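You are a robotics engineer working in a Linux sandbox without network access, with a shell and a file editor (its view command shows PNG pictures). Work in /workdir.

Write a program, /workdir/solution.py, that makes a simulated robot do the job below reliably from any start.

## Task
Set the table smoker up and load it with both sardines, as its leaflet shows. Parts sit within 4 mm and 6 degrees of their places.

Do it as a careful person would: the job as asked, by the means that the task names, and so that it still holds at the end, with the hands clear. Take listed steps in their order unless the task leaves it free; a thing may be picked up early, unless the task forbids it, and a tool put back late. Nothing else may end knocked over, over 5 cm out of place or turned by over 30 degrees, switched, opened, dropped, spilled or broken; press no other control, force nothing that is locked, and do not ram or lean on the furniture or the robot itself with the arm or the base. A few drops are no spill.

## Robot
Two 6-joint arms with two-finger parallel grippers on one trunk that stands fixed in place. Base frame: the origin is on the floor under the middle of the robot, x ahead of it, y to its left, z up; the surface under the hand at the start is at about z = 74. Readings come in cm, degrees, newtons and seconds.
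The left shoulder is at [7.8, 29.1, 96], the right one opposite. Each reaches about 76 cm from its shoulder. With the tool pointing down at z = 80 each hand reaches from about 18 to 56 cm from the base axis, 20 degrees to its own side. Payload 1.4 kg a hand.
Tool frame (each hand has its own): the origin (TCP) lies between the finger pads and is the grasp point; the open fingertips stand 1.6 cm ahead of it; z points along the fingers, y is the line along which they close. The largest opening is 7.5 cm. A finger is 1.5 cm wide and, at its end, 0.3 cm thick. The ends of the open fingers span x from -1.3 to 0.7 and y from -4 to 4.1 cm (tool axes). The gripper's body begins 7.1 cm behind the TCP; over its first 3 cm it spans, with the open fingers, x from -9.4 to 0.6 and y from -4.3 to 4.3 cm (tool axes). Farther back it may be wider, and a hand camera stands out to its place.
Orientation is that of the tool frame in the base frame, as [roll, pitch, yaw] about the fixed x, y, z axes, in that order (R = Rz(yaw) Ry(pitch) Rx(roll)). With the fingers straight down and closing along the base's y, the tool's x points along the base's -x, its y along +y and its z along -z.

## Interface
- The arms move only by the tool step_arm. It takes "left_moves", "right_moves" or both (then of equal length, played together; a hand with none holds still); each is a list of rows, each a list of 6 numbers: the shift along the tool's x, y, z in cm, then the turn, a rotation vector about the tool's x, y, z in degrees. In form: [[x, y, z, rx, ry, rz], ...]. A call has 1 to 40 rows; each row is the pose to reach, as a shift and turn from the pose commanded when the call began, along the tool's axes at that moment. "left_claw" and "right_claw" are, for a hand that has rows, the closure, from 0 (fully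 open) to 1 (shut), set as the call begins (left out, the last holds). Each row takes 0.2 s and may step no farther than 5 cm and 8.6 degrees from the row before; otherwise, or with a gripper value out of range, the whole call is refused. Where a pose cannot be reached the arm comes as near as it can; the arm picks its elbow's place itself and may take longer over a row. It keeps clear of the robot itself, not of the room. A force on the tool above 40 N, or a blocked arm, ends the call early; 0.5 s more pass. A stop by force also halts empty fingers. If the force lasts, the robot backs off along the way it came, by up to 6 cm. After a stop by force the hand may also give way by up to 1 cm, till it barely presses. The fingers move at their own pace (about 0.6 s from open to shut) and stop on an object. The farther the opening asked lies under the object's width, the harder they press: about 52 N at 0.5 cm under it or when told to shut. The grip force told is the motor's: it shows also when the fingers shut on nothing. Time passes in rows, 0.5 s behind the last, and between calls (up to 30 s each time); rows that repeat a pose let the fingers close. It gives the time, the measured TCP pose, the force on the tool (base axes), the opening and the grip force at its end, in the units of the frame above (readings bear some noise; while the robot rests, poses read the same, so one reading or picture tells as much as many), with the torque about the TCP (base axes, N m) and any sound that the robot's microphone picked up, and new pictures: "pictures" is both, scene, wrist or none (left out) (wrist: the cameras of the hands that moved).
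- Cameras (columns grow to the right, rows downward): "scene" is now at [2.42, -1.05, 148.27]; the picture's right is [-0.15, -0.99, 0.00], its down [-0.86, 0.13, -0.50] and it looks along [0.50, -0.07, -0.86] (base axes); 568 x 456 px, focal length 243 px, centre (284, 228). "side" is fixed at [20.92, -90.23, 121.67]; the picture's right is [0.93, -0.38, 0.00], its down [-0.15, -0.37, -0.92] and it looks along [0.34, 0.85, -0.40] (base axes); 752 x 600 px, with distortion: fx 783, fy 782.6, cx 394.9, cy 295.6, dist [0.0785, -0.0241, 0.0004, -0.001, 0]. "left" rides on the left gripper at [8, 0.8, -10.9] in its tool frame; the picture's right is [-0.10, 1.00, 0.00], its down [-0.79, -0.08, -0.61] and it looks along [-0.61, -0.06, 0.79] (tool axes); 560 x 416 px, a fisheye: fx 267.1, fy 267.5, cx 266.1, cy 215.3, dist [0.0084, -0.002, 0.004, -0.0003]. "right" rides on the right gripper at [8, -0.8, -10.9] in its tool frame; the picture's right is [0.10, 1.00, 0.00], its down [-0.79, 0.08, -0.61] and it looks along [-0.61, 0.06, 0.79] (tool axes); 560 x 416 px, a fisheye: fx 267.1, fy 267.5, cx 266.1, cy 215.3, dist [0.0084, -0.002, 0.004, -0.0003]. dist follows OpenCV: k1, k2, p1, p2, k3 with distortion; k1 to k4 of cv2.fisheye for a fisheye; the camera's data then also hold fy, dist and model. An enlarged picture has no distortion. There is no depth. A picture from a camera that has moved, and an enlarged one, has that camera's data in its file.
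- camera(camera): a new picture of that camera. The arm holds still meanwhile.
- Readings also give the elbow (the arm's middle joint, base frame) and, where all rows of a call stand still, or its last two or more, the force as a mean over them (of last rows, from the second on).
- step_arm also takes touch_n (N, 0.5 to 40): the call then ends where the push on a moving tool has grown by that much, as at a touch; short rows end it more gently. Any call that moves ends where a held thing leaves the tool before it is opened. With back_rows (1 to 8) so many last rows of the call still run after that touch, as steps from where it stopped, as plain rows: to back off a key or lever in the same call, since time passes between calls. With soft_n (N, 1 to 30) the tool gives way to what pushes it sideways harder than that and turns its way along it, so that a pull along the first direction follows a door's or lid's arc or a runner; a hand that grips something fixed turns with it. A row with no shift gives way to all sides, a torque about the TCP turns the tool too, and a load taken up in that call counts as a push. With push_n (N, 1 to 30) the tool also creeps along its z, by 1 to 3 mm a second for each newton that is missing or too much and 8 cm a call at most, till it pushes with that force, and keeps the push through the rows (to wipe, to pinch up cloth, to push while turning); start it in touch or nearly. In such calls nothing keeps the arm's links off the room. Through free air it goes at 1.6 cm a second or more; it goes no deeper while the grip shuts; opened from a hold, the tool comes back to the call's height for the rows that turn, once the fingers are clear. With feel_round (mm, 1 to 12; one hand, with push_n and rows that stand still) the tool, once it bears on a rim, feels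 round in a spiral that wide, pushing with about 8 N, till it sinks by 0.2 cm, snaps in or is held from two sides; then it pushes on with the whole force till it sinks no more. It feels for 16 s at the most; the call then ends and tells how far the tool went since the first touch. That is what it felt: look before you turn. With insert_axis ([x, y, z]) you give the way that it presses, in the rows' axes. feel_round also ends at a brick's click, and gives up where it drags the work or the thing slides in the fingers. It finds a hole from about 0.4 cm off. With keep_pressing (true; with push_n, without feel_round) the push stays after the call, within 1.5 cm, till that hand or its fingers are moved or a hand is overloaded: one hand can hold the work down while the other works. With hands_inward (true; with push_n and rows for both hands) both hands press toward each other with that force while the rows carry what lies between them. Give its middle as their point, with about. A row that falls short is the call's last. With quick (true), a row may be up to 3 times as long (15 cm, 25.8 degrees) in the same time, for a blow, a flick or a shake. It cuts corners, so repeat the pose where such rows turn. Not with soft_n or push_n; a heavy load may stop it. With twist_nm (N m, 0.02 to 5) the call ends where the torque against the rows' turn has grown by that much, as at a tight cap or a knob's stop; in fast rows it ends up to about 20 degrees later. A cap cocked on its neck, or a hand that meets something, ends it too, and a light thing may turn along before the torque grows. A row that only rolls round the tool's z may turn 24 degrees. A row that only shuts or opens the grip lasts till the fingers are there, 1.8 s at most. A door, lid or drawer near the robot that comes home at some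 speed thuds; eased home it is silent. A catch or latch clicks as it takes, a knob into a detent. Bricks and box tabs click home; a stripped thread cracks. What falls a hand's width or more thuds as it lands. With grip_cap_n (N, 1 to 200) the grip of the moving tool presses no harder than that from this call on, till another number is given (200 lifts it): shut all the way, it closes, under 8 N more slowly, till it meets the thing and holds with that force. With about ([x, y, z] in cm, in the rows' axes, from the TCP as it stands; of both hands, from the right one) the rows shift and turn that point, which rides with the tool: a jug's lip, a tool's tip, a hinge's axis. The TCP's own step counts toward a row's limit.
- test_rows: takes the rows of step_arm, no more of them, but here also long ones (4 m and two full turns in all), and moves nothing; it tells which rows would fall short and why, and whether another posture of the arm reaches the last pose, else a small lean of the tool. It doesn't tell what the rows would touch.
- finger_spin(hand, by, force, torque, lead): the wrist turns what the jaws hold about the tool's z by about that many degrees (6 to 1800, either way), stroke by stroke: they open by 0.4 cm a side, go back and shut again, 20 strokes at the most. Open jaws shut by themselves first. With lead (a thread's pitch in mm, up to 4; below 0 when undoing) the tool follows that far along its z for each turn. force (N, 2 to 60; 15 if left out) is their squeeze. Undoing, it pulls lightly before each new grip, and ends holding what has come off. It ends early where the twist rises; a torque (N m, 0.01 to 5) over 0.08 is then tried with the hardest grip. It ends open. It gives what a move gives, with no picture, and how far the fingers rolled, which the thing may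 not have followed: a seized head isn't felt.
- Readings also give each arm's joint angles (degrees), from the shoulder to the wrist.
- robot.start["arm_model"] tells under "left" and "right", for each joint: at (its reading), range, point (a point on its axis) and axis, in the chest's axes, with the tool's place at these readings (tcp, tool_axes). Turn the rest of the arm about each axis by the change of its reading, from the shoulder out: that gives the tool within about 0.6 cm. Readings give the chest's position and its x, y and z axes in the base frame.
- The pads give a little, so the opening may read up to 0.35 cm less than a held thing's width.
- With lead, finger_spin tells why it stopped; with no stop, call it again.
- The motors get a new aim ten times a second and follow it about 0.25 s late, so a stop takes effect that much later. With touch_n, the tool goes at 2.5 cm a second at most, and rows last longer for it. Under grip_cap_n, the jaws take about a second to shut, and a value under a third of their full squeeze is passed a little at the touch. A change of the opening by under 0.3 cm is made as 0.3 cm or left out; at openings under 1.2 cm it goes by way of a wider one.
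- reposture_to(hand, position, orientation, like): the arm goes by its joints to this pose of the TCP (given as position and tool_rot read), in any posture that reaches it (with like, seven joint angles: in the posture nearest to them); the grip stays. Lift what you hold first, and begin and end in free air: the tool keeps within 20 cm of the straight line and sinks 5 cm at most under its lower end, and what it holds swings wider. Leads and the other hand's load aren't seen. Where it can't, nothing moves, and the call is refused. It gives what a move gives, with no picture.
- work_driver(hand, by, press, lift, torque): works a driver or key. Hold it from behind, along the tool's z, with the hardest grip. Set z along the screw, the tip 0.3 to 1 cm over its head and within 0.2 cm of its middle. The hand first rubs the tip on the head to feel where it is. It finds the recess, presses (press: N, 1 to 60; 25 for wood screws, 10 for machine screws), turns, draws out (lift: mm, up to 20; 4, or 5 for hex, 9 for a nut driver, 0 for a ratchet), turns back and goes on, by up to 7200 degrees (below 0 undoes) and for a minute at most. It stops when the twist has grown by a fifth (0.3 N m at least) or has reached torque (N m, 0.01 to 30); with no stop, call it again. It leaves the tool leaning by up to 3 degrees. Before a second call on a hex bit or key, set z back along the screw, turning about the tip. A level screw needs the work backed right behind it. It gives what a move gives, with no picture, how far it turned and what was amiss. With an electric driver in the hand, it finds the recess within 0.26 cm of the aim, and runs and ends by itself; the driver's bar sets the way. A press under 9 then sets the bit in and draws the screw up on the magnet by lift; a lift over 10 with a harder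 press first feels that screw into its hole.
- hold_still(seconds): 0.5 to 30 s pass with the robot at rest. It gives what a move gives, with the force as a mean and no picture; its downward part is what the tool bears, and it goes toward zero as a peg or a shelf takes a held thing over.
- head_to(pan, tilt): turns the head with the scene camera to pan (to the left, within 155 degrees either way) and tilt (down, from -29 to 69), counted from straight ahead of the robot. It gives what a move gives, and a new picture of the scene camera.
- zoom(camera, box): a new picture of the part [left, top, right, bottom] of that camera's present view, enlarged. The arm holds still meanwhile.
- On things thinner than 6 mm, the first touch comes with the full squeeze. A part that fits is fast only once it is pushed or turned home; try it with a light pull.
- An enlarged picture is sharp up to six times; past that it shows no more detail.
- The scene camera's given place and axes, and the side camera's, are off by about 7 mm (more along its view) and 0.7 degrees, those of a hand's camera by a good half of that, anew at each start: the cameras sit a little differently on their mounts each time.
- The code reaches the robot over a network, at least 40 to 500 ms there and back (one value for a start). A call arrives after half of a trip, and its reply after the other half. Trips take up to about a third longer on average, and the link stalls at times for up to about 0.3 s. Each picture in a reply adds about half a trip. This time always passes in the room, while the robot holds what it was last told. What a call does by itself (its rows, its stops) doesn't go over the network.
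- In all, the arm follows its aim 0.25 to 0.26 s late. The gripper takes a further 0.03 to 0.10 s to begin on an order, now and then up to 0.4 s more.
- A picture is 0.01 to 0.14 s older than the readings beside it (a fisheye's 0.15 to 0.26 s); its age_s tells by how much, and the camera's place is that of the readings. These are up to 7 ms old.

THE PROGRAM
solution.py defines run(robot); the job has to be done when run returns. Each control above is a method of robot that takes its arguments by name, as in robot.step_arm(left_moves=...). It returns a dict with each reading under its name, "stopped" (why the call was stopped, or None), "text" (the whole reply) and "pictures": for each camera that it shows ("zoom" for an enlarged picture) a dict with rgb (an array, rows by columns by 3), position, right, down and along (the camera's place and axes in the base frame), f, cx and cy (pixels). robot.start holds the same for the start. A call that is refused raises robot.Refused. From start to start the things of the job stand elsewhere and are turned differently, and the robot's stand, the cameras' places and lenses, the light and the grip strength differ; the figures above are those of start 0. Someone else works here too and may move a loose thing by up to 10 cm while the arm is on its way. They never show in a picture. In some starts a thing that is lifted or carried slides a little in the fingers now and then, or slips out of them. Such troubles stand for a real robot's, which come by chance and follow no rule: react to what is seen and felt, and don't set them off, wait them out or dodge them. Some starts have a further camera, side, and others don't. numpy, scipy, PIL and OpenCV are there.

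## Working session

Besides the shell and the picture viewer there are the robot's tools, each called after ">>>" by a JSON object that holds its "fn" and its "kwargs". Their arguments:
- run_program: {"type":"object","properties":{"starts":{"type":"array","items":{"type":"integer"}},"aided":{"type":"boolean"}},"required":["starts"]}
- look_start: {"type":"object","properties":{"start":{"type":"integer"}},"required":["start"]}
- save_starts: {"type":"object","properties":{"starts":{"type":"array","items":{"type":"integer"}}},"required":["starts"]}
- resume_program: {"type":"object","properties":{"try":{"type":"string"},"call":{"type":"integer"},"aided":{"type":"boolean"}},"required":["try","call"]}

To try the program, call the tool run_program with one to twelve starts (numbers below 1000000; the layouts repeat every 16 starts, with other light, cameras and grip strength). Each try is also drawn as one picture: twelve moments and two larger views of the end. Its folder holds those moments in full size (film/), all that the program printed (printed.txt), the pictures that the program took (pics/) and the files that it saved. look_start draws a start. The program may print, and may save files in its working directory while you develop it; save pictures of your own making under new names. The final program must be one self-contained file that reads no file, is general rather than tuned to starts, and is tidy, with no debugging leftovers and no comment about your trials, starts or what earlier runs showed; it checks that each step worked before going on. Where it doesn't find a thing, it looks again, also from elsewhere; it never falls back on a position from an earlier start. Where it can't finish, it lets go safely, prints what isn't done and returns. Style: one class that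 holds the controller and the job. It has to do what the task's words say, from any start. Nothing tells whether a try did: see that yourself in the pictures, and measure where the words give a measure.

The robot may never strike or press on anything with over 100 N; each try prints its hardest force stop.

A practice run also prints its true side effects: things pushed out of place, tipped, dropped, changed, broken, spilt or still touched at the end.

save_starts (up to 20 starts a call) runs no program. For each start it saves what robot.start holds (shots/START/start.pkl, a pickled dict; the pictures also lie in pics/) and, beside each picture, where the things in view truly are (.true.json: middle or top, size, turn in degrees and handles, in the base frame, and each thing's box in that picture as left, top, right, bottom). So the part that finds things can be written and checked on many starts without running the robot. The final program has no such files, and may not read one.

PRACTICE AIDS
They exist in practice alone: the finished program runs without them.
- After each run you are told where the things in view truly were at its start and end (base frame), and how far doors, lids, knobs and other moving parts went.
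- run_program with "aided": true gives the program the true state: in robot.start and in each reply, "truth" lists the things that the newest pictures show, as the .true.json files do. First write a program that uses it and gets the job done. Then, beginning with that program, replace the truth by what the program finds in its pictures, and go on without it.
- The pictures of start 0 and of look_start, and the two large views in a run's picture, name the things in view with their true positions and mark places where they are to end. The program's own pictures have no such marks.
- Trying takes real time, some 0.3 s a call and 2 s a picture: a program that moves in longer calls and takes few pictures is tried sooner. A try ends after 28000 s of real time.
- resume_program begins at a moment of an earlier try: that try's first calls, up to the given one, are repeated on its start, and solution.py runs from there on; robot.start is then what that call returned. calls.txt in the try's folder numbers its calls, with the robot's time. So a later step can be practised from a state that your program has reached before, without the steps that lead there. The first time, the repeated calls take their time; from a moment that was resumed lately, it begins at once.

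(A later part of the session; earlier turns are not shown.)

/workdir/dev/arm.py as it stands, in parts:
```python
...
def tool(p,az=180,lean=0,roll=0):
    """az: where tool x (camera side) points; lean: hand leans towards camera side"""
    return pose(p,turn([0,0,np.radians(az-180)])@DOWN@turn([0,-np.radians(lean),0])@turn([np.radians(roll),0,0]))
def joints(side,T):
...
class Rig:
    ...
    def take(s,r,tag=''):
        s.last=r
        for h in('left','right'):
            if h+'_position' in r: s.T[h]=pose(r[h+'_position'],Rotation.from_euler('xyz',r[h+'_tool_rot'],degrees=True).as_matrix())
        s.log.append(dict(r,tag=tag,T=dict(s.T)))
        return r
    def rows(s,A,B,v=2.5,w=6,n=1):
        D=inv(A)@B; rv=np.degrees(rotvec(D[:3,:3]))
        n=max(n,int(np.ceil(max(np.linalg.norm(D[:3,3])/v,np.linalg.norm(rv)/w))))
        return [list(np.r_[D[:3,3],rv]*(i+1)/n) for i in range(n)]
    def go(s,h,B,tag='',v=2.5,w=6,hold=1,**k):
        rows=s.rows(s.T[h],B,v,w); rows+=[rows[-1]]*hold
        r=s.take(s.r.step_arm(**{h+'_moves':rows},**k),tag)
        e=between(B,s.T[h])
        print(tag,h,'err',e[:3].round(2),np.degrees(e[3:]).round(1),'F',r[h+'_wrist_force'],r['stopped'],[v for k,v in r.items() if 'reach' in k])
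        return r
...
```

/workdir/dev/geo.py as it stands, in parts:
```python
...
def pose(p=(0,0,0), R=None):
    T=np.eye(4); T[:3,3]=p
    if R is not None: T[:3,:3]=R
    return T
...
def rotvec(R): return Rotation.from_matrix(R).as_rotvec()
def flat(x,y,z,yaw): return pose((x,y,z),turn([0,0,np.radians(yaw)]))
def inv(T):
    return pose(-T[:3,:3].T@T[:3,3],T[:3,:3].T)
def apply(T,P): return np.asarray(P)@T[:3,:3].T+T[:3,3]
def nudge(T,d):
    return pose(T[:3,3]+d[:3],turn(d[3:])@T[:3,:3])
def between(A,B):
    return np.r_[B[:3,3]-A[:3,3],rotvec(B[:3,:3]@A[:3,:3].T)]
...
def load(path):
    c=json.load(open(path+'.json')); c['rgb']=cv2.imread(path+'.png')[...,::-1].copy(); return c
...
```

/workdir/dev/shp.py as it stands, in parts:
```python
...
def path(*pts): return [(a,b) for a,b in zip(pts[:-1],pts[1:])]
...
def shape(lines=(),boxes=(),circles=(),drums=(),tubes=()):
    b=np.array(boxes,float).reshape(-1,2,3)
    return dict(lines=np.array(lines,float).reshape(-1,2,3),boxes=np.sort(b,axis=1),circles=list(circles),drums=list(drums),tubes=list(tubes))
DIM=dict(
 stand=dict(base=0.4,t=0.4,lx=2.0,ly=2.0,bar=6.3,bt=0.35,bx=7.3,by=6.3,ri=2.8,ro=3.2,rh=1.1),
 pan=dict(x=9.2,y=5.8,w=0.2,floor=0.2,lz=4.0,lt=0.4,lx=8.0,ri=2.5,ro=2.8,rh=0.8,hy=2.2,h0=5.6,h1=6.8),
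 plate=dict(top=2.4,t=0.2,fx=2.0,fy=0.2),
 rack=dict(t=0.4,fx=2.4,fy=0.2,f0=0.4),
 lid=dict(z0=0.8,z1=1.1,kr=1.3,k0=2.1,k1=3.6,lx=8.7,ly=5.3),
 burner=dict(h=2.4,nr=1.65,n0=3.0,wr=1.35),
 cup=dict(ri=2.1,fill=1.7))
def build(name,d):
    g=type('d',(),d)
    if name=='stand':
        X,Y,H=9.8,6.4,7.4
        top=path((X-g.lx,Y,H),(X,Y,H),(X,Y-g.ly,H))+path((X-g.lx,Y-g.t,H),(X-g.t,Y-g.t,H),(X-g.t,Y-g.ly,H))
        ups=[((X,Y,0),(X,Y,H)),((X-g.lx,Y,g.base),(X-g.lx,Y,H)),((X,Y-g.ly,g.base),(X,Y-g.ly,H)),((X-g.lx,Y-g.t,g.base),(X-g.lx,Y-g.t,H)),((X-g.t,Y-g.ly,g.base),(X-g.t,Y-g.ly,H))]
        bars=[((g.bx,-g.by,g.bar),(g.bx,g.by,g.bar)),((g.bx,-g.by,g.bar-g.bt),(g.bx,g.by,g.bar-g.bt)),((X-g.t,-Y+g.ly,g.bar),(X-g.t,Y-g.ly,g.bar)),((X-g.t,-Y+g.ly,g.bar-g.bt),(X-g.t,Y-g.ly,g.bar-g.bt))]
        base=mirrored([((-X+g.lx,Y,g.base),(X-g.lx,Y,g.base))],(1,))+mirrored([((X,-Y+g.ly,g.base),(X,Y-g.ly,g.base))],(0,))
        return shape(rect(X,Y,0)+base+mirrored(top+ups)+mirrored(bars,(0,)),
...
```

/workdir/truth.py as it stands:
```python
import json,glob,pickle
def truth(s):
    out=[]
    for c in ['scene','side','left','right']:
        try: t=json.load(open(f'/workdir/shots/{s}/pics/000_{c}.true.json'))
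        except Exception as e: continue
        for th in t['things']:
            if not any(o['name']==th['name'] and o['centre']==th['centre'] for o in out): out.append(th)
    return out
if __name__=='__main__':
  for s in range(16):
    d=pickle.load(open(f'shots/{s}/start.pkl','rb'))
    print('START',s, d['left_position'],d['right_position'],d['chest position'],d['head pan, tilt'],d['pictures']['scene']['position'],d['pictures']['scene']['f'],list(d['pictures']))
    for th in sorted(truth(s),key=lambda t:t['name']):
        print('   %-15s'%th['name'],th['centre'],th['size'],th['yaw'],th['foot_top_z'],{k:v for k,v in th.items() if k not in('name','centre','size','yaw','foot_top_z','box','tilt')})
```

View /workdir/v/a.png

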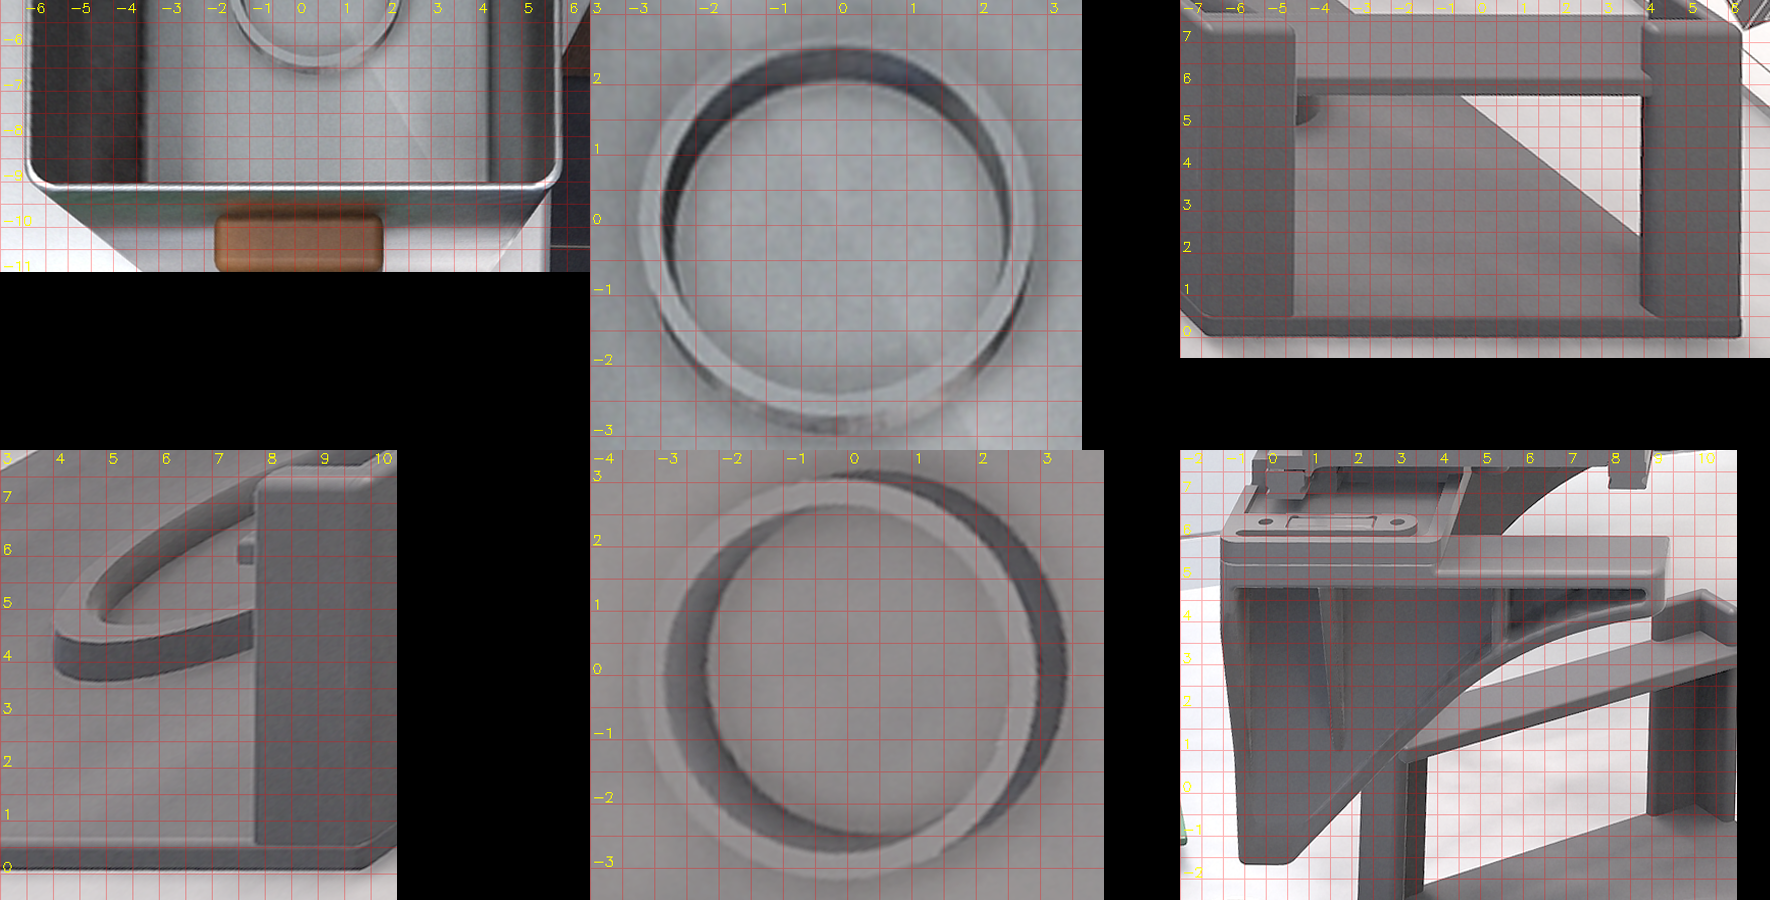

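```bash
cd /workdir/dev; cat >> arm.py <<'E'
def fk(side,q):
    az,sh,el,wr,out,roll=np.radians(q[:6])
    e=np.array([np.cos(az),np.sin(az),0]); s=np.array([-np.sin(az),np.cos(az),0]); up=np.array([0,0,1.])
    d=lambda a:e*np.sin(a)+up*np.cos(a)
    pitch=sh+el+wr
    W=np.array([6,30 if side=='left' else -30,96.])+2*e+26.4*d(sh)+25.22*d(sh+el-np.radians(13.74))+7.39*d(pitch)
    z=d(pitch)*np.cos(out)+s*np.sin(out); x0=d(pitch+np.pi/2); x=x0*np.cos(roll)+np.cross(z,x0)*np.sin(roll)
    return pose(W+4.44*x+16.6*z,np.c_[x,np.cross(z,x),z])
E
python3 -c "
from arm import *
T=tool((42,-18,90),200,10,5);print(np.abs(fk('right',joints('right',T))-T).max())"
cd ..; cat > solution.py <<'E'
import sys; sys.path.insert(0,'/workdir/dev')
from arm import *
def run(robot):
    g=Rig(robot); h='right'; rec=[]
    g.go('left',tool((28,38,97),180),'park')
    T=tool((42,-18,92),200,10)
    r=g.take(robot.reposture_to(hand=h,position=list(T[:3,3]),orientation=list(Rotation.from_matrix(T[:3,:3]).as_euler('xyz',degrees=True))))
    print(r['text'])
    st=dict(cmd=T)
    def send(qs,tag,**k):
        I=inv(st['cmd']); rows=[]
        for q in qs:
            D=I@fk(h,q); rows.append(list(np.r_[D[:3,3],np.degrees(rotvec(D[:3,:3]))]))
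        r=g.take(robot.step_arm(right_moves=rows,**k)); st['cmd']=fk(h,qs[-1])
        rec.append((tag,np.array(qs),joints(h,g.T[h])[:6],r['right_joint angles'],r['right_wrist_force'],r['clock'],r['stopped']))
    def line(q1,tag,rate=3):
        q0=joints(h,st['cmd'])[:6]; n=int(np.ceil(np.abs(q1-q0).max()/rate))+1
        send([q0+(q1-q0)*(i+1)/n for i in range(n)],tag)
    for P in (T,tool((56,-8,90),205,30)):
        q=joints(h,P)[:6]; line(q,'to')
        for j in range(6):
            for sgn,n in((1,10),(-1,14)):
                for i in range(n):
                    q=q.copy(); q[j]+=sgn*.3; send([q],'ramp%d'%j)
    rng=np.random.default_rng(1)
    for k in range(14):
        while True:
            P=tool((rng.uniform(35,60),rng.uniform(-35,3),rng.uniform(88,95)),rng.uniform(120,270),rng.uniform(0,35))
            q=joints(h,P)
            if q[6]<50 and abs(q[3])<80 and abs(q[5])<100: break
        q=q[:6]; line(q,'far')
        for rate in(1.5,.5,.2):
            q=q+rng.choice([-1,1],6)*rng.uniform(2.5,3.5,6)*[1,1,1,1,1,1]
            if fk(h,q)[2,3]<85: q[1]-=6
            line(q,'rate%.1f'%rate,rate)
        r=g.take(robot.hold_still(seconds=2)); rec.append(('hold',np.array([q]),joints(h,g.T[h])[:6],r['right_joint angles'],r['right_wrist_force'],r['clock'],r['stopped']))
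    pickle.dump(rec,open('rec.pkl','wb'))
E
```

```text
7.105427357601002e-15
```

>>> {"fn": "run_program", "kwargs": {"starts": [0]}}

```text
start 0: the program ran to its end; ended at 482 s after 362 calls; force stops 0; side effects: none; picture: runs/004_start0/film.png
truly, at the start (base frame, cm): smoker stand middle [54.5, -3.7, 77.7], turned 105.0 degrees; spirit burner middle [42.4, -20.0, 75.8], turned -109.0 degrees; smoke pan middle [58.3, 24.1, 77.9], turned -1.0 degrees; wood chip cup middle [30.6, -17.7, 75.0], turned -75.0 degrees; drip plate middle [55.8, -34.2, 75.7], turned -70.0 degrees; wire rack middle [38.6, -34.7, 75.5], turned 91.0 degrees; sardine middle [34.7, -3.1, 75.2], turned -87.0 degrees; sardine middle [40.3, -2.8, 75.2], turned -87.0 degrees; smoker lid middle [36.6, 19.3, 75.9], turned -96.0 degrees; sardine tray middle [37.5, -2.9, 74.4], turned -87.0 degrees
truly, at the end (base frame, cm): smoker stand middle [54.5, -3.7, 77.7], turned 105.0 degrees; spirit burner middle [42.4, -20.0, 75.8], turned -109.0 degrees; smoke pan middle [58.3, 24.1, 77.9], turned -1.0 degrees; wood chip cup middle [30.6, -17.7, 75.0], turned -75.0 degrees; drip plate middle [55.8, -34.2, 75.7], turned -70.0 degrees; wire rack middle [38.6, -34.7, 75.5], turned 91.0 degrees; sardine middle [34.7, -3.1, 75.2], turned -87.0 degrees; sardine middle [40.3, -2.8, 75.2], turned -87.0 degrees; smoker lid middle [36.6, 19.3, 75.9], turned -96.0 degrees; sardine tray middle [37.5, -2.9, 74.4], turned -87.0 degrees; wall clamp middle [37.4, -53.3, 76.5], turned 0.0 degrees; end wall middle [42.2, -54.0, 78.5], turned -90.0 degrees; table smoker leaflet middle [78.9, -7.6, 87.3], turned -85.0 degrees; long wall middle [47.0, -58.5, 78.5], turned -90.0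 degrees; long wall middle [51.8, -58.5, 78.5], turned -90.0 degrees; draining rack middle [44.6, -58.5, 75.0], turned -90.0 degrees
park left err [ 0.14 -0.26  0.2 ] [ 0.3 -0.2  0.8] F [1.4, -1.6, 2.5] None []
clock: 4.0
left_position: [28.16, 37.77, 97.19]
left_tool_rot: [179.7, 0.2, -179.6]
left_wrist_force: [0.4, -0.4, 2.3]
left_moment: [0.03, 0.04, 0.07]
left_opening: 7.5
left_grip_force: 0.1
left_joint angles: [-16.2, 0.8, 0.0, 105.6, 73.3, 90.3, -15.8]
left_elbow: [8.31, 30.71, 122.39]
right_position: [41.02, -17.87, 92.74]
right_tool_rot: [179.2, 8.5, -165.3]
right_wrist_force: [1.4, -1.0, 2.1]
right_moment: [0.11, 0.14, -0.03]
right_opening: 7.5
right_grip_force: 0.0
right_joint angles: [18.6, 24.1, 0.0, 86.3, 61.0, 89.8, 3.9]
right_elbow: [18.09, -25.89, 120.11]
chest position: [0.01, -0.01, 96.0]
chest axes: [[1.0, 0.0, -0.0001], [0.0, 1.0, 0.0001], [0.0001, -0.0001, 1.0]]
head pan, tilt: [-8.4, 59.8]
```

```bash
cd /workdir/dev; cat > an1.py <<'E'
import pickle,numpy as np
np.set_printoptions(linewidth=220,suppress=True,precision=2)
rec=pickle.load(open('/workdir/runs/004_start0/rec.pkl','rb'))
i=0
while rec[i][0]=='to':
    print('to',rec[i][1][-1].round(1),'lag',rec[i][1][-1]-rec[i][2]); i+=1
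    for j in range(6):
        R=rec[i:i+24]; i+=24
        print(' j',j,'lag',' '.join('%.2f'%(r[1][-1][j]-r[2][j]) for r in R))
prev=rec[i-1]
for r in rec[i:i+40]:
    print('%-8s'%r[0],r[2].round(),'dir',np.sign(r[1][-1]-prev[1][-1]).astype(int),'lag',r[1][-1]-r[2]); prev=r
E
python3 an1.py
```

```text
to [18.5 25.1 86.7 58.2  0.3 -1.5] lag [ 0.07  0.76  0.58 -1.04  0.11 -0.63]
 j 0 lag 0.28 0.40 0.41 0.40 0.38 0.45 0.37 0.31 0.36 0.38 0.07 -0.09 -0.27 -0.51 -0.47 -0.52 -0.51 -0.54 -0.39 -0.48 -0.56 -0.35 -0.39 -0.27
 j 1 lag 0.97 1.29 1.55 1.25 1.35 1.46 1.36 1.39 1.35 1.22 0.87 0.60 0.28 -0.03 -0.22 -0.54 -0.76 -1.14 -1.35 -1.57 -1.26 -1.46 -1.49 -1.35
 j 2 lag 0.24 0.32 0.30 0.24 0.07 0.33 0.02 0.31 0.01 0.28 -0.02 -0.31 -0.57 -0.82 -1.05 -1.40 -0.98 -1.34 -0.93 -1.11 -0.91 -1.17 -1.39 -0.99
 j 3 lag 0.27 0.54 0.82 0.86 1.17 1.00 1.26 1.47 1.09 1.29 0.97 0.65 0.34 0.16 -0.17 -0.39 -0.47 -0.78 -0.76 -0.98 -0.81 -1.11 -1.19 -0.91
 j 4 lag 0.39 0.59 0.89 0.88 0.88 0.99 0.87 0.88 0.87 0.87 0.58 0.28 0.07 -0.23 -0.44 -0.73 -0.64 -0.84 -0.85 -0.63 -0.84 -0.75 -0.54 -0.74
 j 5 lag 0.12 0.36 0.46 0.67 0.72 0.72 0.60 0.52 0.78 0.60 0.14 -0.08 -0.38 -0.54 -0.73 -0.51 -0.61 -0.69 -0.78 -0.58 -0.47 -0.57 -0.72 -0.79
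to [23.6 46.9 59.2 43.9  0.7 -1.2] lag [ 0.54  1.37 -1.68 -0.77  0.66  0.49]
 j 0 lag 0.48 0.57 0.30 0.34 0.34 0.23 0.29 0.29 0.35 0.29 -0.01 -0.24 -0.35 -0.58 -0.53 -0.52 -0.58 -0.69 -0.53 -0.56 -0.59 -0.60 -0.50 -0.45
 j 1 lag 1.34 1.64 1.82 1.98 2.08 1.67 1.97 2.09 1.93 1.73 1.41 1.14 0.82 0.54 0.21 -0.07 -0.25 -0.54 -0.84 -0.97 -1.19 -1.43 -1.01 -1.16
 j 2 lag -0.91 -0.66 -1.33 -1.36 -1.04 -1.68 -1.50 -1.07 -1.12 -0.58 -0.84 -1.34 -1.46 -1.57 -1.94 -2.21 -2.34 -2.88 -2.80 -2.67 -3.03 -2.91 -2.19 -2.05
 j 3 lag 0.92 1.23 1.54 1.71 1.94 2.12 1.90 1.51 1.67 1.84 1.50 1.38 1.02 0.61 0.24 0.09 -0.28 -0.43 -0.42 -0.70 -0.47 -0.26 -0.40 -0.14
 j 4 lag 0.59 0.68 0.98 0.89 0.85 0.99 0.78 0.99 1.00 1.00 0.48 0.21 -0.00 -0.31 -0.39 -0.70 -0.82 -0.69 -0.81 -0.72 -0.65 -0.96 -0.72 -0.83
 j 5 lag 0.39 0.44 0.77 0.72 0.69 0.74 0.73 0.77 0.75 0.61 0.27 -0.02 -0.29 -0.62 -0.87 -0.80 -0.73 -0.65 -0.88 -0.79 -0.79 -0.72 -0.70 -0.65
far      [-1. 33. 80. 59. -4. 27.] dir [-1 -1  1  1 -1  1] lag [-0.28 -1.13 -0.22  1.73 -0.49  1.31]
rate1.5  [-4. 33. 79. 58. -7. 26.] dir [-1  1 -1 -1 -1 -1] lag [-0.31  1.91 -2.61 -0.23 -0.63 -0.7 ]
rate0.5  [-7. 37. 76. 60. -9. 23.] dir [-1  1 -1  1 -1 -1] lag [-0.27  1.74 -2.21  1.51 -0.68 -0.61]
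rate0.2  [ -5.  36.  73.  58. -12.  25.] dir [ 1 -1 -1 -1 -1  1] lag [ 0.56 -1.05 -2.32 -0.2  -1.02  0.68]
hold     [ -5.  36.  73.  58. -12.  25.] dir [0 0 0 0 0 0] lag [ 0.47 -1.06 -2.19 -0.27 -0.76  0.31]
far      [ -3.  36.  70.  56.  18. -40.] dir [ 1  1 -1 -1  1 -1] lag [ 0.48 -0.63 -2.04 -0.2   1.3  -1.4 ]
rate1.5  [ -0.  33.  72.  58.  17. -43.] dir [ 1 -1  1  1 -1 -1] lag [ 0.52 -1.11  0.09  1.33 -0.91 -0.88]
rate0.5  [  3.  30.  75.  61.  13. -41.] dir [ 1 -1  1  1 -1  1] lag [ 0.45 -1.08 -0.39  1.39 -0.48  0.66]
rate0.2  [  6.  27.  74.  60.  10. -38.] dir [ 1 -1 -1 -1 -1  1] lag [ 0.41 -0.94 -2.31 -0.34 -0.68  0.45]
hold     [  6.  27.  74.  59.  10. -38.] dir [0 0 0 0 0 0] lag [ 0.47 -0.78 -2.05 -0.14 -0.55  0.36]
far      [27. 45. 62. 72.  0. 27.] dir [ 1  1 -1  1 -1  1] lag [ 0.23  1.92 -2.74  1.67 -0.58  0.99]
rate1.5  [30. 44. 63. 71.  2. 25.] dir [ 1 -1  1 -1  1 -1] lag [ 0.2  -0.58 -0.8   0.09  0.88 -0.96]
rate0.5  [28. 45. 61. 72.  1. 23.] dir [-1  1 -1  1 -1 -1] lag [-0.25  1.68 -2.74  1.79 -0.81 -0.71]
rate0.2  [30. 44. 62. 76. -2. 24.] dir [ 1 -1  1  1 -1  1] lag [ 0.41 -0.87 -0.65  1.34 -0.86  0.49]
hold     [30. 44. 62. 76. -2. 24.] dir [0 0 0 0 0 0] lag [ 0.37 -0.82 -0.71  1.35 -0.87  0.45]
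far      [  5.  13. 109.  49.  -3.  17.] dir [-1 -1  1 -1 -1 -1] lag [-0.35 -0.84 -0.15 -0.42 -0.36 -0.44]
rate1.5  [  7.  14. 108.  50.  -1.  19.] dir [ 1  1 -1  1  1  1] lag [ 0.5   1.71 -2.56  1.91  0.86  0.68]
rate0.5  [ 10.  13. 104.  50.   2.  17.] dir [ 1 -1 -1 -1  1 -1] lag [ 0.51 -1.02 -1.87 -0.49  0.86 -0.62]
rate0.2  [ 13.  10. 102.  51.   1.  14.] dir [ 1 -1 -1  1 -1 -1] lag [ 0.37 -0.9  -1.88  1.17 -0.47 -0.56]
hold     [ 13.  10. 101.  52.   1.  14.] dir [0 0 0 0 0 0] lag [ 0.34 -0.91 -1.74  1.02 -0.43 -0.4 ]
far      [ 35.  31.  81.  53.  16. -47.] dir [ 1  1 -1  1  1 -1] lag [ 0.31  1.01 -1.3   0.96  0.83 -1.02]
rate1.5  [ 38.  34.  82.  56.  19. -50.] dir [ 1  1  1  1  1 -1] lag [ 0.35  1.02  0.24  1.46  1.13 -0.94]
rate0.5  [ 41.  33.  85.  55.  18. -54.] dir [ 1 -1  1 -1 -1 -1] lag [ 0.3  -1.66  0.7  -0.78 -0.59 -0.87]
rate0.2  [ 44.  30.  89.  52.  15. -52.] dir [ 1 -1  1 -1 -1  1] lag [ 0.4  -1.4   0.35 -0.5  -0.74  0.37]
hold     [ 44.  30.  89.  52.  14. -52.] dir [0 0 0 0 0 0] lag [ 0.28 -1.37  0.32 -0.48 -0.49  0.15]
far      [11. 32. 77. 65. -5. 50.] dir [-1  1 -1  1 -1  1] lag [-0.48  1.79 -2.5   1.39 -0.68  1.23]
rate1.5  [ 8. 35. 74. 64. -4. 54.] dir [-1  1 -1 -1  1  1] lag [-0.62  1.97 -2.63 -0.19  1.15  0.44]
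rate0.5  [10. 35. 75. 60. -2. 57.] dir [ 1 -1  1 -1  1  1] lag [ 0.1  -0.99 -0.57 -0.16  1.11 -0.  ]
rate0.2  [ 7. 35. 74. 62.  2. 55.] dir [-1  1 -1  1  1 -1] lag [-0.45  1.5  -2.06  1.16  0.89 -0.55]
hold     [ 7. 35. 73. 62.  2. 55.] dir [-1  0  0  0  0  0] lag [-0.43  1.38 -1.69  0.86  0.81 -0.55]
far      [ -4.   9. 116.  40.  -8.  26.] dir [-1 -1  1 -1 -1 -1] lag [-0.39 -0.87  0.17 -0.97 -0.69 -1.15]
rate1.5  [ -8.   6. 119.  41. -10.  27.] dir [-1 -1  1  1 -1  1] lag [-0.52 -0.73 -0.04  1.61 -0.86  0.7 ]
rate0.5  [ -6.   3. 119.  40.  -8.  30.] dir [ 1 -1 -1 -1  1  1] lag [ 0.53 -0.48 -2.24 -0.5   0.64  0.78]
rate0.2  [ -8.   4. 115.  38. -10.  29.] dir [-1  1 -1 -1 -1 -1] lag [-0.39  0.95 -1.7  -0.95 -0.51 -0.72]
hold     [ -8.   4. 115.  38. -10.  29.] dir [0 0 0 0 0 0] lag [-0.33  0.84 -1.52 -0.87 -0.58 -0.63]
far      [  1.   6. 116.  27.  -6.  10.] dir [ 1  1  1 -1  1 -1] lag [ 0.6   1.38 -0.23 -0.83  0.57 -1.32]
rate1.5  [ -1.   6. 119.  24.  -4.  12.] dir [-1 -1  1 -1  1  1] lag [-0.52 -0.74 -0.17 -0.66  0.96  0.55]
rate0.5  [  1.   7. 117.  21.  -1.  14.] dir [ 1  1 -1 -1  1  1] lag [ 0.6   1.03 -1.76 -0.95  0.77  0.9 ]
rate0.2  [ -1.   6. 114.  21.  -2.  17.] dir [-1 -1 -1  1 -1  1] lag [-0.47 -0.79 -2.1   1.52 -0.52  0.71]
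hold     [ -2.   6. 114.  21.  -2.  17.] dir [0 0 0 0 0 0] lag [-0.39 -0.75 -2.05  1.43 -0.51  0.7 ]
```

```bash
cd /workdir/dev; python3 - <<'E'
import re
s=open('shp.py').read()
a=s.index('DIM=dict('); b=s.index('def build')
s=s[:a]+'''DIM=dict(
 stand=dict(base=0.42,t=0.4,lx=2.1,ly=2.1,bar=6.2,bt=0.4,bx=7.25,by=6.2,ri=2.7,ro=3.1,rh=1.25),
 pan=dict(x=9.2,y=5.8,w=0.2,floor=0.2,lz=4.05,lt=0.3,lx=7.95,ri=2.45,ro=2.8,rh=0.75,hy=2.0,h0=5.4,h1=6.6),
 plate=dict(top=2.5,t=0.27,fx=2.0,fy=0.18),
 rack=dict(t=0.4,fx=2.45,fy=0.15,f0=0.3),
 lid=dict(z0=0.8,z1=1.05,kr=1.4,k0=2.1,k1=3.6,lx=8.7,ly=5.3),
 burner=dict(h=2.5,nr=1.65,n0=3.0,wr=1.35),
 cup=dict(ri=2.12,fill=1.7))
'''+s[b:]
open('shp.py','w').write(s)
E
cat > reach.py <<'E'
from arm import *
from shp import *
import sys; sys.path.insert(0,'..')
from truth import truth
SH={n:build(n,DIM[n]) for n in DIM}
SH['rack']['boxes']=np.vstack([SH['rack']['boxes'],[[[-8.7,-5.3,0],[8.7,5.3,.4]]]])
SH['fish']=shape(boxes=[((-6.8,-1.3,0),(6.8,1.3,1.6))]); SH['tray']=shape(boxes=[((-8,-6.25,0),(8,6.25,.4))])
NAME={'smoker stand':'stand','spirit burner':'burner','smoke pan':'pan','wood chip cup':'cup','drip plate':'plate','wire rack':'rack','smoker lid':'lid','sardine tray':'tray'}
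def layout(s):
    L={}
    for t in truth(s):
        n=NAME.get(t['name'])
        if t['name']=='sardine': n='fish1' if 'fish0' in L else 'fish0'
        if n: L[n]=flat(*t['centre'][:2],t['foot_top_z'][0],t['yaw'])
    if 'tray' not in L: L['tray']=pose((L['fish0'][:3,3]+L['fish1'][:3,3])/2-[0,0,.4],L['fish0'][:3,:3])
    return L
def hull(op):
    P=[]
    for z,xf,xb,t in((1.6,.7,-.5,.3),(.8,.75,-1.3,.45),(0,.8,-2.1,.6),(-.8,.85,-2.9,.8),(-1.6,.95,-3.7,1.1),(-2.5,1.05,-4.6,1.6),(-3.4,1.15,-6,2),(-4.2,1.2,-9.2,2.4),(-5.5,1.2,-9.3,2.4)):
        for x in np.linspace(xb,xf,2+int((xf-xb)/1.5)):
            for s in(-1,1): P+=[(x,s*op/2,z),(x,s*(op/2+t),z)]
    P+=[(x,y,z) for x in np.linspace(-9.4,.8,5) for y in np.linspace(-4.3,4.3,5) for z in(-6.3,-8)]
    P+=[(x,y,-11.3) for x in np.arange(0,8.) for y in(-1,1)]+[(8.7+x,y,-11.8+z) for x,z in((-1.4,0),(1.4,0),(0,1.4),(0,-1.4)) for y in(-1.8,1.8)]
    return np.array(P)
def gap(sh,P):
    d=np.full(P.shape[:-1],99.)
    for lo,hi in sh['boxes']:
        q=np.maximum(lo-P,P-hi); d=np.minimum(d,np.linalg.norm(np.maximum(q,0),axis=-1)+np.minimum(q.max(-1),0))
    for ri,ro,z0,z1 in sh['tubes']:
        r=np.hypot(P[...,0],P[...,1]); q=np.stack([np.maximum(r-ro,(ri if ri else -9)-r),np.maximum(z0-P[...,2],P[...,2]-z1)],-1)
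        d=np.minimum(d,np.linalg.norm(np.maximum(q,0),axis=-1)+np.minimum(q.max(-1),0))
    return d
def grasps(kind):
    out=[]
    def add(x,y,floor,azs,op,depth):
        for az in azs:
            for le in range(-30,46,5):
                R=tool((0,0,0),az,le)[:3,:3]
                low=min((R@[xx,0,1.6])[2] for xx in(.7,-.5))
                p=np.array([x,y,0])-R@[.1,0,1.6-depth]; p[2]=floor-low
                out.append((pose(p,R),op,le,az,(x,y)))
    allaz=range(0,360,15)
    if kind=='burner': add(0,0,1.15,allaz,5.6,.7)
    if kind=='cup': add(0,0,.8,allaz,5.1,.6)
    if kind=='stand': add(0,0,.55,allaz,7.4,.4)
    if kind=='lid': add(0,0,1.8,allaz,3.8,1.1)
    if kind=='plate':
        for x in(-1,0,1): add(x,0,2.6,(0,180),1.2,.4)
        add(0,0,2.6,(90,270),4.8,.4)
    if kind=='rack':
        for x in(-1.2,0,1.2): add(x,0,1.0,(0,180),1.2,1)
        add(0,0,1.0,(90,270),5.7,1)
    if kind=='fish':
        for x in(-2,-1,0,1): add(x,0,.15,(0,180),3.3,.6)
    if kind=='pan':
        for x in(-3,0,3):
            for y in(-5.7,5.7): add(x,y,5.4,(0,180),1.4,1.3)
    return out
def feasible(h,T,ops,obst):
    ok=np.ones(len(T),bool)
    for dz in (0,):
        q=joints(h,T); ok&=(q[:,6]<50.7)&(np.abs(q[:,3])<85)&(np.abs(q[:,5])<114)&(np.abs(q[:,4])<80)
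    for i in np.where(ok)[0]:
        P=apply(T[i],hull(ops[i]))
        if P[:,2].min()<74.1 or any(gap(sh,apply(inv(M),P)).min()<.1 for sh,M in obst): ok[i]=False
    return ok
GR={k:grasps(k) for k in('burner','cup','lid','plate','rack','fish','pan','stand')}
SEAT=dict(burner=(0,0,.42),pan=(0,0,6.2),cup=(0,0,6.4),plate=(0,0,6.4),rack=(0,0,10.25),fish0=(0,2.8,10.65),fish1=(0,-2.8,10.65),lid=(0,0,13.2))
RISE=dict(burner=1.5,pan=2,cup=1,plate=8.2,rack=4.4,fish0=4,fish1=4,lid=1.5)
def analyse(L,verbose=True):
    L=dict(L); res={}
    for n in SEAT:
        k=n.rstrip('01'); G=GR[k]; Gs=np.array([g[0] for g in G]); ops=[g[1] for g in G]
        obst=[(SH[m.rstrip('01')],T) for m,T in L.items() if m!=n]
        best=None; canplace=False
        for h in('left','right'):
            pick=feasible(h,L[n]@Gs,ops,obst) if joints(h,(L[n]@Gs))[:,6].min()<51 else np.zeros(len(G),bool)
            if not pick.any(): continue
            for yaw in (range(0,360,30) if k in('burner','cup') else (0,180)):
                goal=L['stand']@flat(*SEAT[n],yaw)
                idx=np.where(pick)[0]
                up=joints(h,pose((0,0,RISE[n]))@goal@Gs[idx]); idx=idx[(up[:,6]<51.2)&(np.abs(up[:,3])<86)]
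                idx=idx[np.argsort([abs(G[i][2]) for i in idx])]
                for i in idx:
                    if best and abs(G[i][2])>=abs(best[1]): break
                    if feasible(h,(goal@Gs[i])[None],[ops[i]],obst)[0]: best=(h[0],G[i][2],G[i][3]); break
        res[n]=best; L[n]=L['stand']@flat(*SEAT[n],0)
    return res
def show(res): return ' '.join('%s:%s'%(n[:3]+n[4:5]*(n[:4]=='fish'),'---- ' if r is None else '%s%3d%s'%(r[0],r[1],'e' if n in('plate','rack') and r[2]%180 else ' ')) for n,r in res.items())
if __name__=='__main__':
    for s in range(16):
        L=layout(s); print('%2d'%s,L['stand'][:2,3],show(analyse(L)),flush=True)
E
time python3 reach.py
```

```text
 0 [54.5 -3.7] bur:r 20  pan:l 20  cup:r 20  pla:r 25e rac:r 25e fis0:----  fis1:----  lid:r 30 
 1 [51.6  5.2] bur:l  0  pan:l  0  cup:l 15  pla:r 35e rac:l 30e fis0:----  fis1:----  lid:l-10 
 2 [50.1 -5.3] bur:r  0  pan:l 15  cup:r  0  pla:r 15e rac:r 15e fis0:----  fis1:----  lid:r-15 
 3 [47.2  4.9] bur:r-10  pan:l  0  cup:r 20  pla:r 30  rac:l 20  fis0:----  fis1:----  lid:l  0 
 4 [55.1  2.7] bur:l 25  pan:l 15  cup:l 25  pla:----  rac:r 35  fis0:----  fis1:----  lid:l-25 
 5 [52.   5.3] bur:l  0  pan:l  0  cup:l 15  pla:r 35e rac:l 35e fis0:----  fis1:----  lid:l-15 
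 6 [53.9  6.4] bur:l  0  pan:l  0  cup:l-15  pla:r 45  rac:r 45  fis0:----  fis1:----  lid:l-15 
 7 [58.2 -7.9] bur:r 25  pan:l 45  cup:r 25  pla:r 30e rac:r 30e fis0:----  fis1:----  lid:r 30 
 8 [50.9  3.8] bur:l  0  pan:l  0  cup:r 25  pla:r 35e rac:r 35  fis0:----  fis1:----  lid:l-10 
 9 [58.1  1.2] bur:l 30  pan:l 25  cup:l 30  pla:----  rac:r 40e fis0:----  fis1:----  lid:l 35 
10 [59.7 -6.7] bur:r 25  pan:----  cup:r 30  pla:r 35e rac:r 35e fis0:----  fis1:----  lid:r 35 
11 [62.3 -0.5] bur:l 40  pan:l-25  cup:----  pla:----  rac:r 45e fis0:----  fis1:----  lid:l 45 
12 [55.  -5.6] bur:r 20  pan:l-15  cup:r 20  pla:r 30e rac:r 30e fis0:----  fis1:----  lid:r 30 
13 [52.   4.6] bur:r-20  pan:l  0  cup:l  0  pla:r 40e rac:l 35  fis0:----  fis1:----  lid:l-15 
14 [52. -6.] bur:r  0  pan:l 20  cup:r -5  pla:r 20e rac:r-10  fis0:----  fis1:----  lid:r 20 
15 [54.2  1.4] bur:l-15  pan:l 15  cup:l 25  pla:r 35  rac:r 30  fis0:----  fis1:----  lid:l-25 
real	0m48.989s
user	0m47.910s
sys	0m0.098s
```

```bash
cd /workdir/dev; cat > servo.py <<'E'
from arm import *
import itertools
NOISE=np.array([.08,.2,.28,.2,.1,.1])
def jac(h,q,pt):
    T=fk(h,q); X=T@pt
    return np.stack([between(X,fk(h,q+e)@pt) for e in np.eye(6)*.01],1)/.01
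class Servo(Rig):
    def __init__(s,robot):
        super().__init__(robot)
        s.cmd=dict(s.T); s.lag={h:np.array([[0,.3,-1,.4,0,0],[.42,1.3,1,1,.8,.65]]).T for h in s.T}
        s.P={h:np.array([np.diag([.6**2,(.25*f)**2]) for f in s.lag[h][:,1]]) for h in s.T}
    def home(s,h,T):
        r=s.take(s.r.reposture_to(hand=h,position=list(T[:3,3]),orientation=list(Rotation.from_matrix(T[:3,:3]).as_euler('xyz',degrees=True))))
        s.cmd[h]=T
    def q(s,h): return joints(h,s.T[h])[:6]
    def drive(s,h,qs,tag='',**k):
        q0=s.q(h); aim=joints(h,s.cmd[h])[:6]; aims=[]; way=np.zeros(6); ref=q0.copy()
        for q in qs:
            mv=np.abs(q-ref)>.03; way[mv]=np.sign(q-ref)[mv]; ref[mv]=q[mv]
            new=np.where(way!=0,q+s.lag[h][:,0]+way*s.lag[h][:,1],aim)
            D=between(fk(h,aim),fk(h,new)); n=int(max(np.linalg.norm(D[:3])/4.6,np.degrees(np.linalg.norm(D[3:]))/8))+1
            aims+=[aim+(new-aim)*(i+1)/n for i in range(n)]; aim=new
        aims.append(aim)
        for i in range(0,len(aims),40):
            I=inv(s.cmd[h]); rows=[]
            for a in aims[i:i+40]:
                D=I@fk(h,a); rows.append([float(v) for v in np.r_[D[:3,3],np.degrees(rotvec(D[:3,:3]))]])
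            r=s.take(s.r.step_arm(**{h+'_moves':rows},**k),tag); s.cmd[h]=fk(h,a)
        q1=s.q(h); far=np.abs(q1-q0)[1:4].sum()
        for j in range(6):
            s.P[h][j]+=np.diag([(.012*far)**2*(1 if j in(1,2,3) else .1)+.03**2,(.003*far)**2])
            if way[j]:
                H=np.array([1,way[j]]); K=s.P[h][j]@H/(H@s.P[h][j]@H+NOISE[j]**2)
                s.lag[h][j]+=K*(aim[j]-q1[j]-H@s.lag[h][j]); s.P[h][j]-=np.outer(K,H@s.P[h][j])
        e=between(fk(h,qs[-1]),s.T[h])
        print('%-7s'%tag,'mv',(qs[-1]-q0).round(1),'qerr',(q1-qs[-1]).round(2),'err',e[:3].round(2),np.degrees(e[3:]).round(1),r['stopped'] or '',r[h+'_opening'],r[h+'_grip_force'])
        return r
    def move(s,h,B,tag='',v=2.5,**k):
        A=s.T[h]; d=between(A,B); n=int(max(np.linalg.norm(d[:3])/v,np.degrees(np.linalg.norm(d[3:]))/(2.4*v))*1.5)+3
        t=np.arange(1,n+1)/n; t=t*t*(3-2*t)
        return s.drive(h,[joints(h,nudge(A,d*x))[:6] for x in t],tag,**k)
    def trim(s,h,B,tag='',tol=(.1,.1,.25,1.5,1.5,.5),**k):
        q=s.q(h); W=1/np.r_[tol[:3],np.radians(tol[3:])]; J=jac(h,q,np.eye(4))*W[:,None]; e=between(s.T[h],B)*W; best=None
        for use in itertools.product((False,True),repeat=6):
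            use=np.array(use); dq=np.zeros(6)
            if use.any(): dq[use]=np.linalg.lstsq(J[:,use],e,rcond=None)[0]
            cost=((J@dq-e)**2).sum()+((J*NOISE)[:,use]**2).sum()
            if best is None or cost<best[0]: best=cost,dq
        if best[1].any(): s.drive(h,[q+best[1]*x for x in(.4,.8,1)],tag,**k)
        e=between(B,s.T[h]); print('        -> left',e[:3].round(2),np.degrees(e[3:]).round(1))
E
cd ..; cat > solution.py <<'E'
import sys; sys.path.insert(0,'/workdir/dev')
from servo import *
np.set_printoptions(linewidth=220,suppress=True)
def run(robot):
    g=Servo(robot); h='right'
    g.home('left',tool((28,38,97),180))
    g.home(h,tool((42,-12,94),200,10))
    def at(p,az,le):
        T=tool(p,az,le); T[:3,3]=np.array(p)-T[:3,:3]@[.1,0,1.3]
        return nudge(T,-np.r_[-.4,.8,.1,np.radians([1.4,-1.9,-2.3])])
    for z in(86,81,78):
        g.move(h,at((54.5,-3.7,z),205,25),'over')
        for i in range(3): g.trim(h,at((54.5,-3.7,z),205,25),'trim')
    g.move(h,at((54.5,-3.7,75.0),205,25),'down',v=.6)
    g.trim(h,at((54.5,-3.7,75.0),205,25),'trim',pictures='wrist')
    r=g.take(robot.step_arm(right_moves=[[0]*6]*5,right_claw=1,grip_cap_n=30,pictures='wrist')); print(r['text'])
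    g.move(h,at((54.5,-3.7,80),205,25),'up',v=.8)
    r=g.take(robot.hold_still(seconds=.5)); print([t for t in g.take(robot.camera(camera='side'))['truth'] if 'stand' in t['name']])
    g.trim(h,at((54.5,-3.7,80),205,25),'trim')
    g.move(h,at((55,-11,81),160,25),'carry',v=1.5,pictures='both')
    g.move(h,at((55,-11,74.7),160,25),'down',v=.8)
    r=g.take(robot.step_arm(right_moves=[[0]*6]*4,right_claw=0,pictures='wrist'))
    g.move(h,at((50,-11,90),180,25),'up',v=1.5)
    print(g.lag[h].T.round(2))
E
```

```text
(no output)
```

>>> {"fn": "run_program", "kwargs": {"starts": [0], "aided": true}}

```text
start 0: the program ran to its end; ended at 52 s after 23 calls; force stops 0; side effects: none; picture: runs/005_start0/film.png
truly, at the start (base frame, cm): smoker stand middle [54.5, -3.7, 77.7], turned 105.0 degrees; spirit burner middle [42.4, -20.0, 75.8], turned -109.0 degrees; smoke pan middle [58.3, 24.1, 77.9], turned -1.0 degrees; wood chip cup middle [30.6, -17.7, 75.0], turned -75.0 degrees; drip plate middle [55.8, -34.2, 75.7], turned -70.0 degrees; wire rack middle [38.6, -34.7, 75.5], turned 91.0 degrees; sardine middle [34.7, -3.1, 75.2], turned -87.0 degrees; sardine middle [40.3, -2.8, 75.2], turned -87.0 degrees; smoker lid middle [36.6, 19.3, 75.9], turned -96.0 degrees; sardine tray middle [37.5, -2.9, 74.4], turned -87.0 degrees
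truly, at the end (base frame, cm): smoker stand middle [52.9, -17.7, 77.7], turned 76.0 degrees; spirit burner middle [42.4, -20.0, 75.8], turned -109.0 degrees; smoke pan middle [58.3, 24.1, 77.9], turned -1.0 degrees; wood chip cup middle [30.6, -17.7, 75.0], turned -75.0 degrees; drip plate middle [54.3, -37.8, 75.7], turned -64.0 degrees; wire rack middle [38.6, -34.7, 75.5], turned 91.0 degrees; sardine middle [34.7, -3.1, 75.2], turned -87.0 degrees; sardine middle [40.3, -2.8, 75.2], turned -87.0 degrees; smoker lid middle [36.6, 19.3, 75.9], turned -96.0 degrees; sardine tray middle [37.5, -2.9, 74.4], turned -87.0 degrees; table smoker leaflet middle [78.9, -7.6, 87.3], turned -85.0 degrees
3  0.04 -0.19] err [-0.02  0.2  -0.03] [ 0.  -0.1  0.4]  7.5 0.0
trim    mv [ 0.   0.   0.   0.  -0.7  0.2] qerr [ 0.02  0.12  0.1  -0.12  0.03 -0.05] err [-0.04  0.   -0.15] [-0.   0.1  0.1]  7.5 0.0
        -> left [ 0.02  0.04 -0.18] [-0.5 -0.3  0.1]
        -> left [ 0.02  0.04 -0.18] [-0.5 -0.3  0.1]
        -> left [ 0.02  0.04 -0.18] [-0.5 -0.3  0.1]
down    mv [-0.2  2.4  2.  -4.4  0.6  0.1] qerr [-0.02  0.22 -0.27 -0.17 -0.41  0.15] err [ 0.19 -0.05 -0.05] [-0.2 -0.3 -0.3]  7.5 0.0
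trim    mv [ 0.   0.   0.   0.3  0.5 -0.1] qerr [-0.01  0.22 -0.21 -0.04 -0.37  0.14] err [ 0.1  -0.07 -0.09] [-0.2 -0.2 -0.3]  7.5 0.0
        -> left [ 0.11 -0.07 -0.17] [-0.2 -0.  -0.3]
clock: 28.6
left_position: [28.03, 37.95, 96.9]
left_tool_rot: [-179.8, -1.0, -179.6]
left_wrist_force: [3.8, 0.3, 1.4]
left_mean force: [3.62, 0.6, 0.89]
left_moment: [0.0, 0.06, 0.05]
left_opening: 7.5
left_grip_force: 0.1
left_joint angles: [-16.7, 1.8, 0.0, 105.5, 73.7, 90.1, -16.4]
left_elbow: [8.7, 30.78, 122.4]
right_position: [54.35, -4.41, 75.95]
right_tool_rot: [179.3, 22.5, -156.8]
right_wrist_force: [-1.9, 2.1, 3.5]
right_mean force: [-1.91, 0.62, 3.08]
right_moment: [-0.21, -0.37, -0.94]
right_opening: 2.64
right_grip_force: 26.7
right_joint angles: [27.9, 63.5, 0.0, 58.6, 35.4, 91.1, 4.3]
right_elbow: [28.7, -18.0, 107.8]
right joints allow a turn about the tool's z of: [120.0, -120.0]
chest position: [-0.01, -0.0, 96.0]
chest axes: [[1.0, 0.0, 0.0001], [0.0, 1.0, -0.0001], [-0.0001, 0.0001, 1.0]]
head pan, tilt: [-8.4, 59.8]
up      mv [-0.2 -4.3 -3.7  7.8  0.5 -4.1] qerr [-0.    3.9   1.7   1.37  0.71  1.34] err [-2.46 -0.95 -4.42] [-2.3  6.7 -1. ]  2.2 28.8
[{'name': 'smoker stand', 'centre': [54.4, -13.2, 77.8], 'size': [19.6, 12.8, 7.4], 'yaw': 113.0, 'tilt': 0, 'foot_top_z': [74.0, 81.5]}]
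trim    mv [ 0.  -4.9  0.  -2.3 -0.7 -1.3] qerr [-0.55  1.92  0.04  4.22  0.44  0.85] err [-1.91 -1.35 -2.03] [-2.2  5.8 -1.2]  2.22 30.2
        -> left [-2.09 -1.45 -1.86] [-2.1  5.6 -1.3]
carry   mv [ -4.3  -4.9   3.3   1.1 -16.4  36.5] qerr [-0.11 -0.57  0.02 -2.33  1.41 -2.89] err [0.84 0.5  0.63] [ 1.2 -1.8  3. ]  2.24 31.7
down    mv [ 0.1  5.7  5.1 -7.9 -1.4  2.9] qerr [ 0.9   0.13 -0.78 -3.29  0.95 -2.35] err [1.18 1.56 0.5 ] [ 1.4 -3.   3.3]  2.26 32.6
up      mv [  0.4 -24.1   8.2  15.7   8.  -19.4] qerr [-0.26 -4.08 -0.94  1.18 -0.49 -0.01] err [ 0.26 -0.28  3.65] [ 1.1 -3.7 -0.4]  7.5 0.1
[[-0.18  1.24  0.15  0.13 -0.71  1.34]
 [ 0.09  2.97  1.38  1.25  1.39  2.  ]]
```

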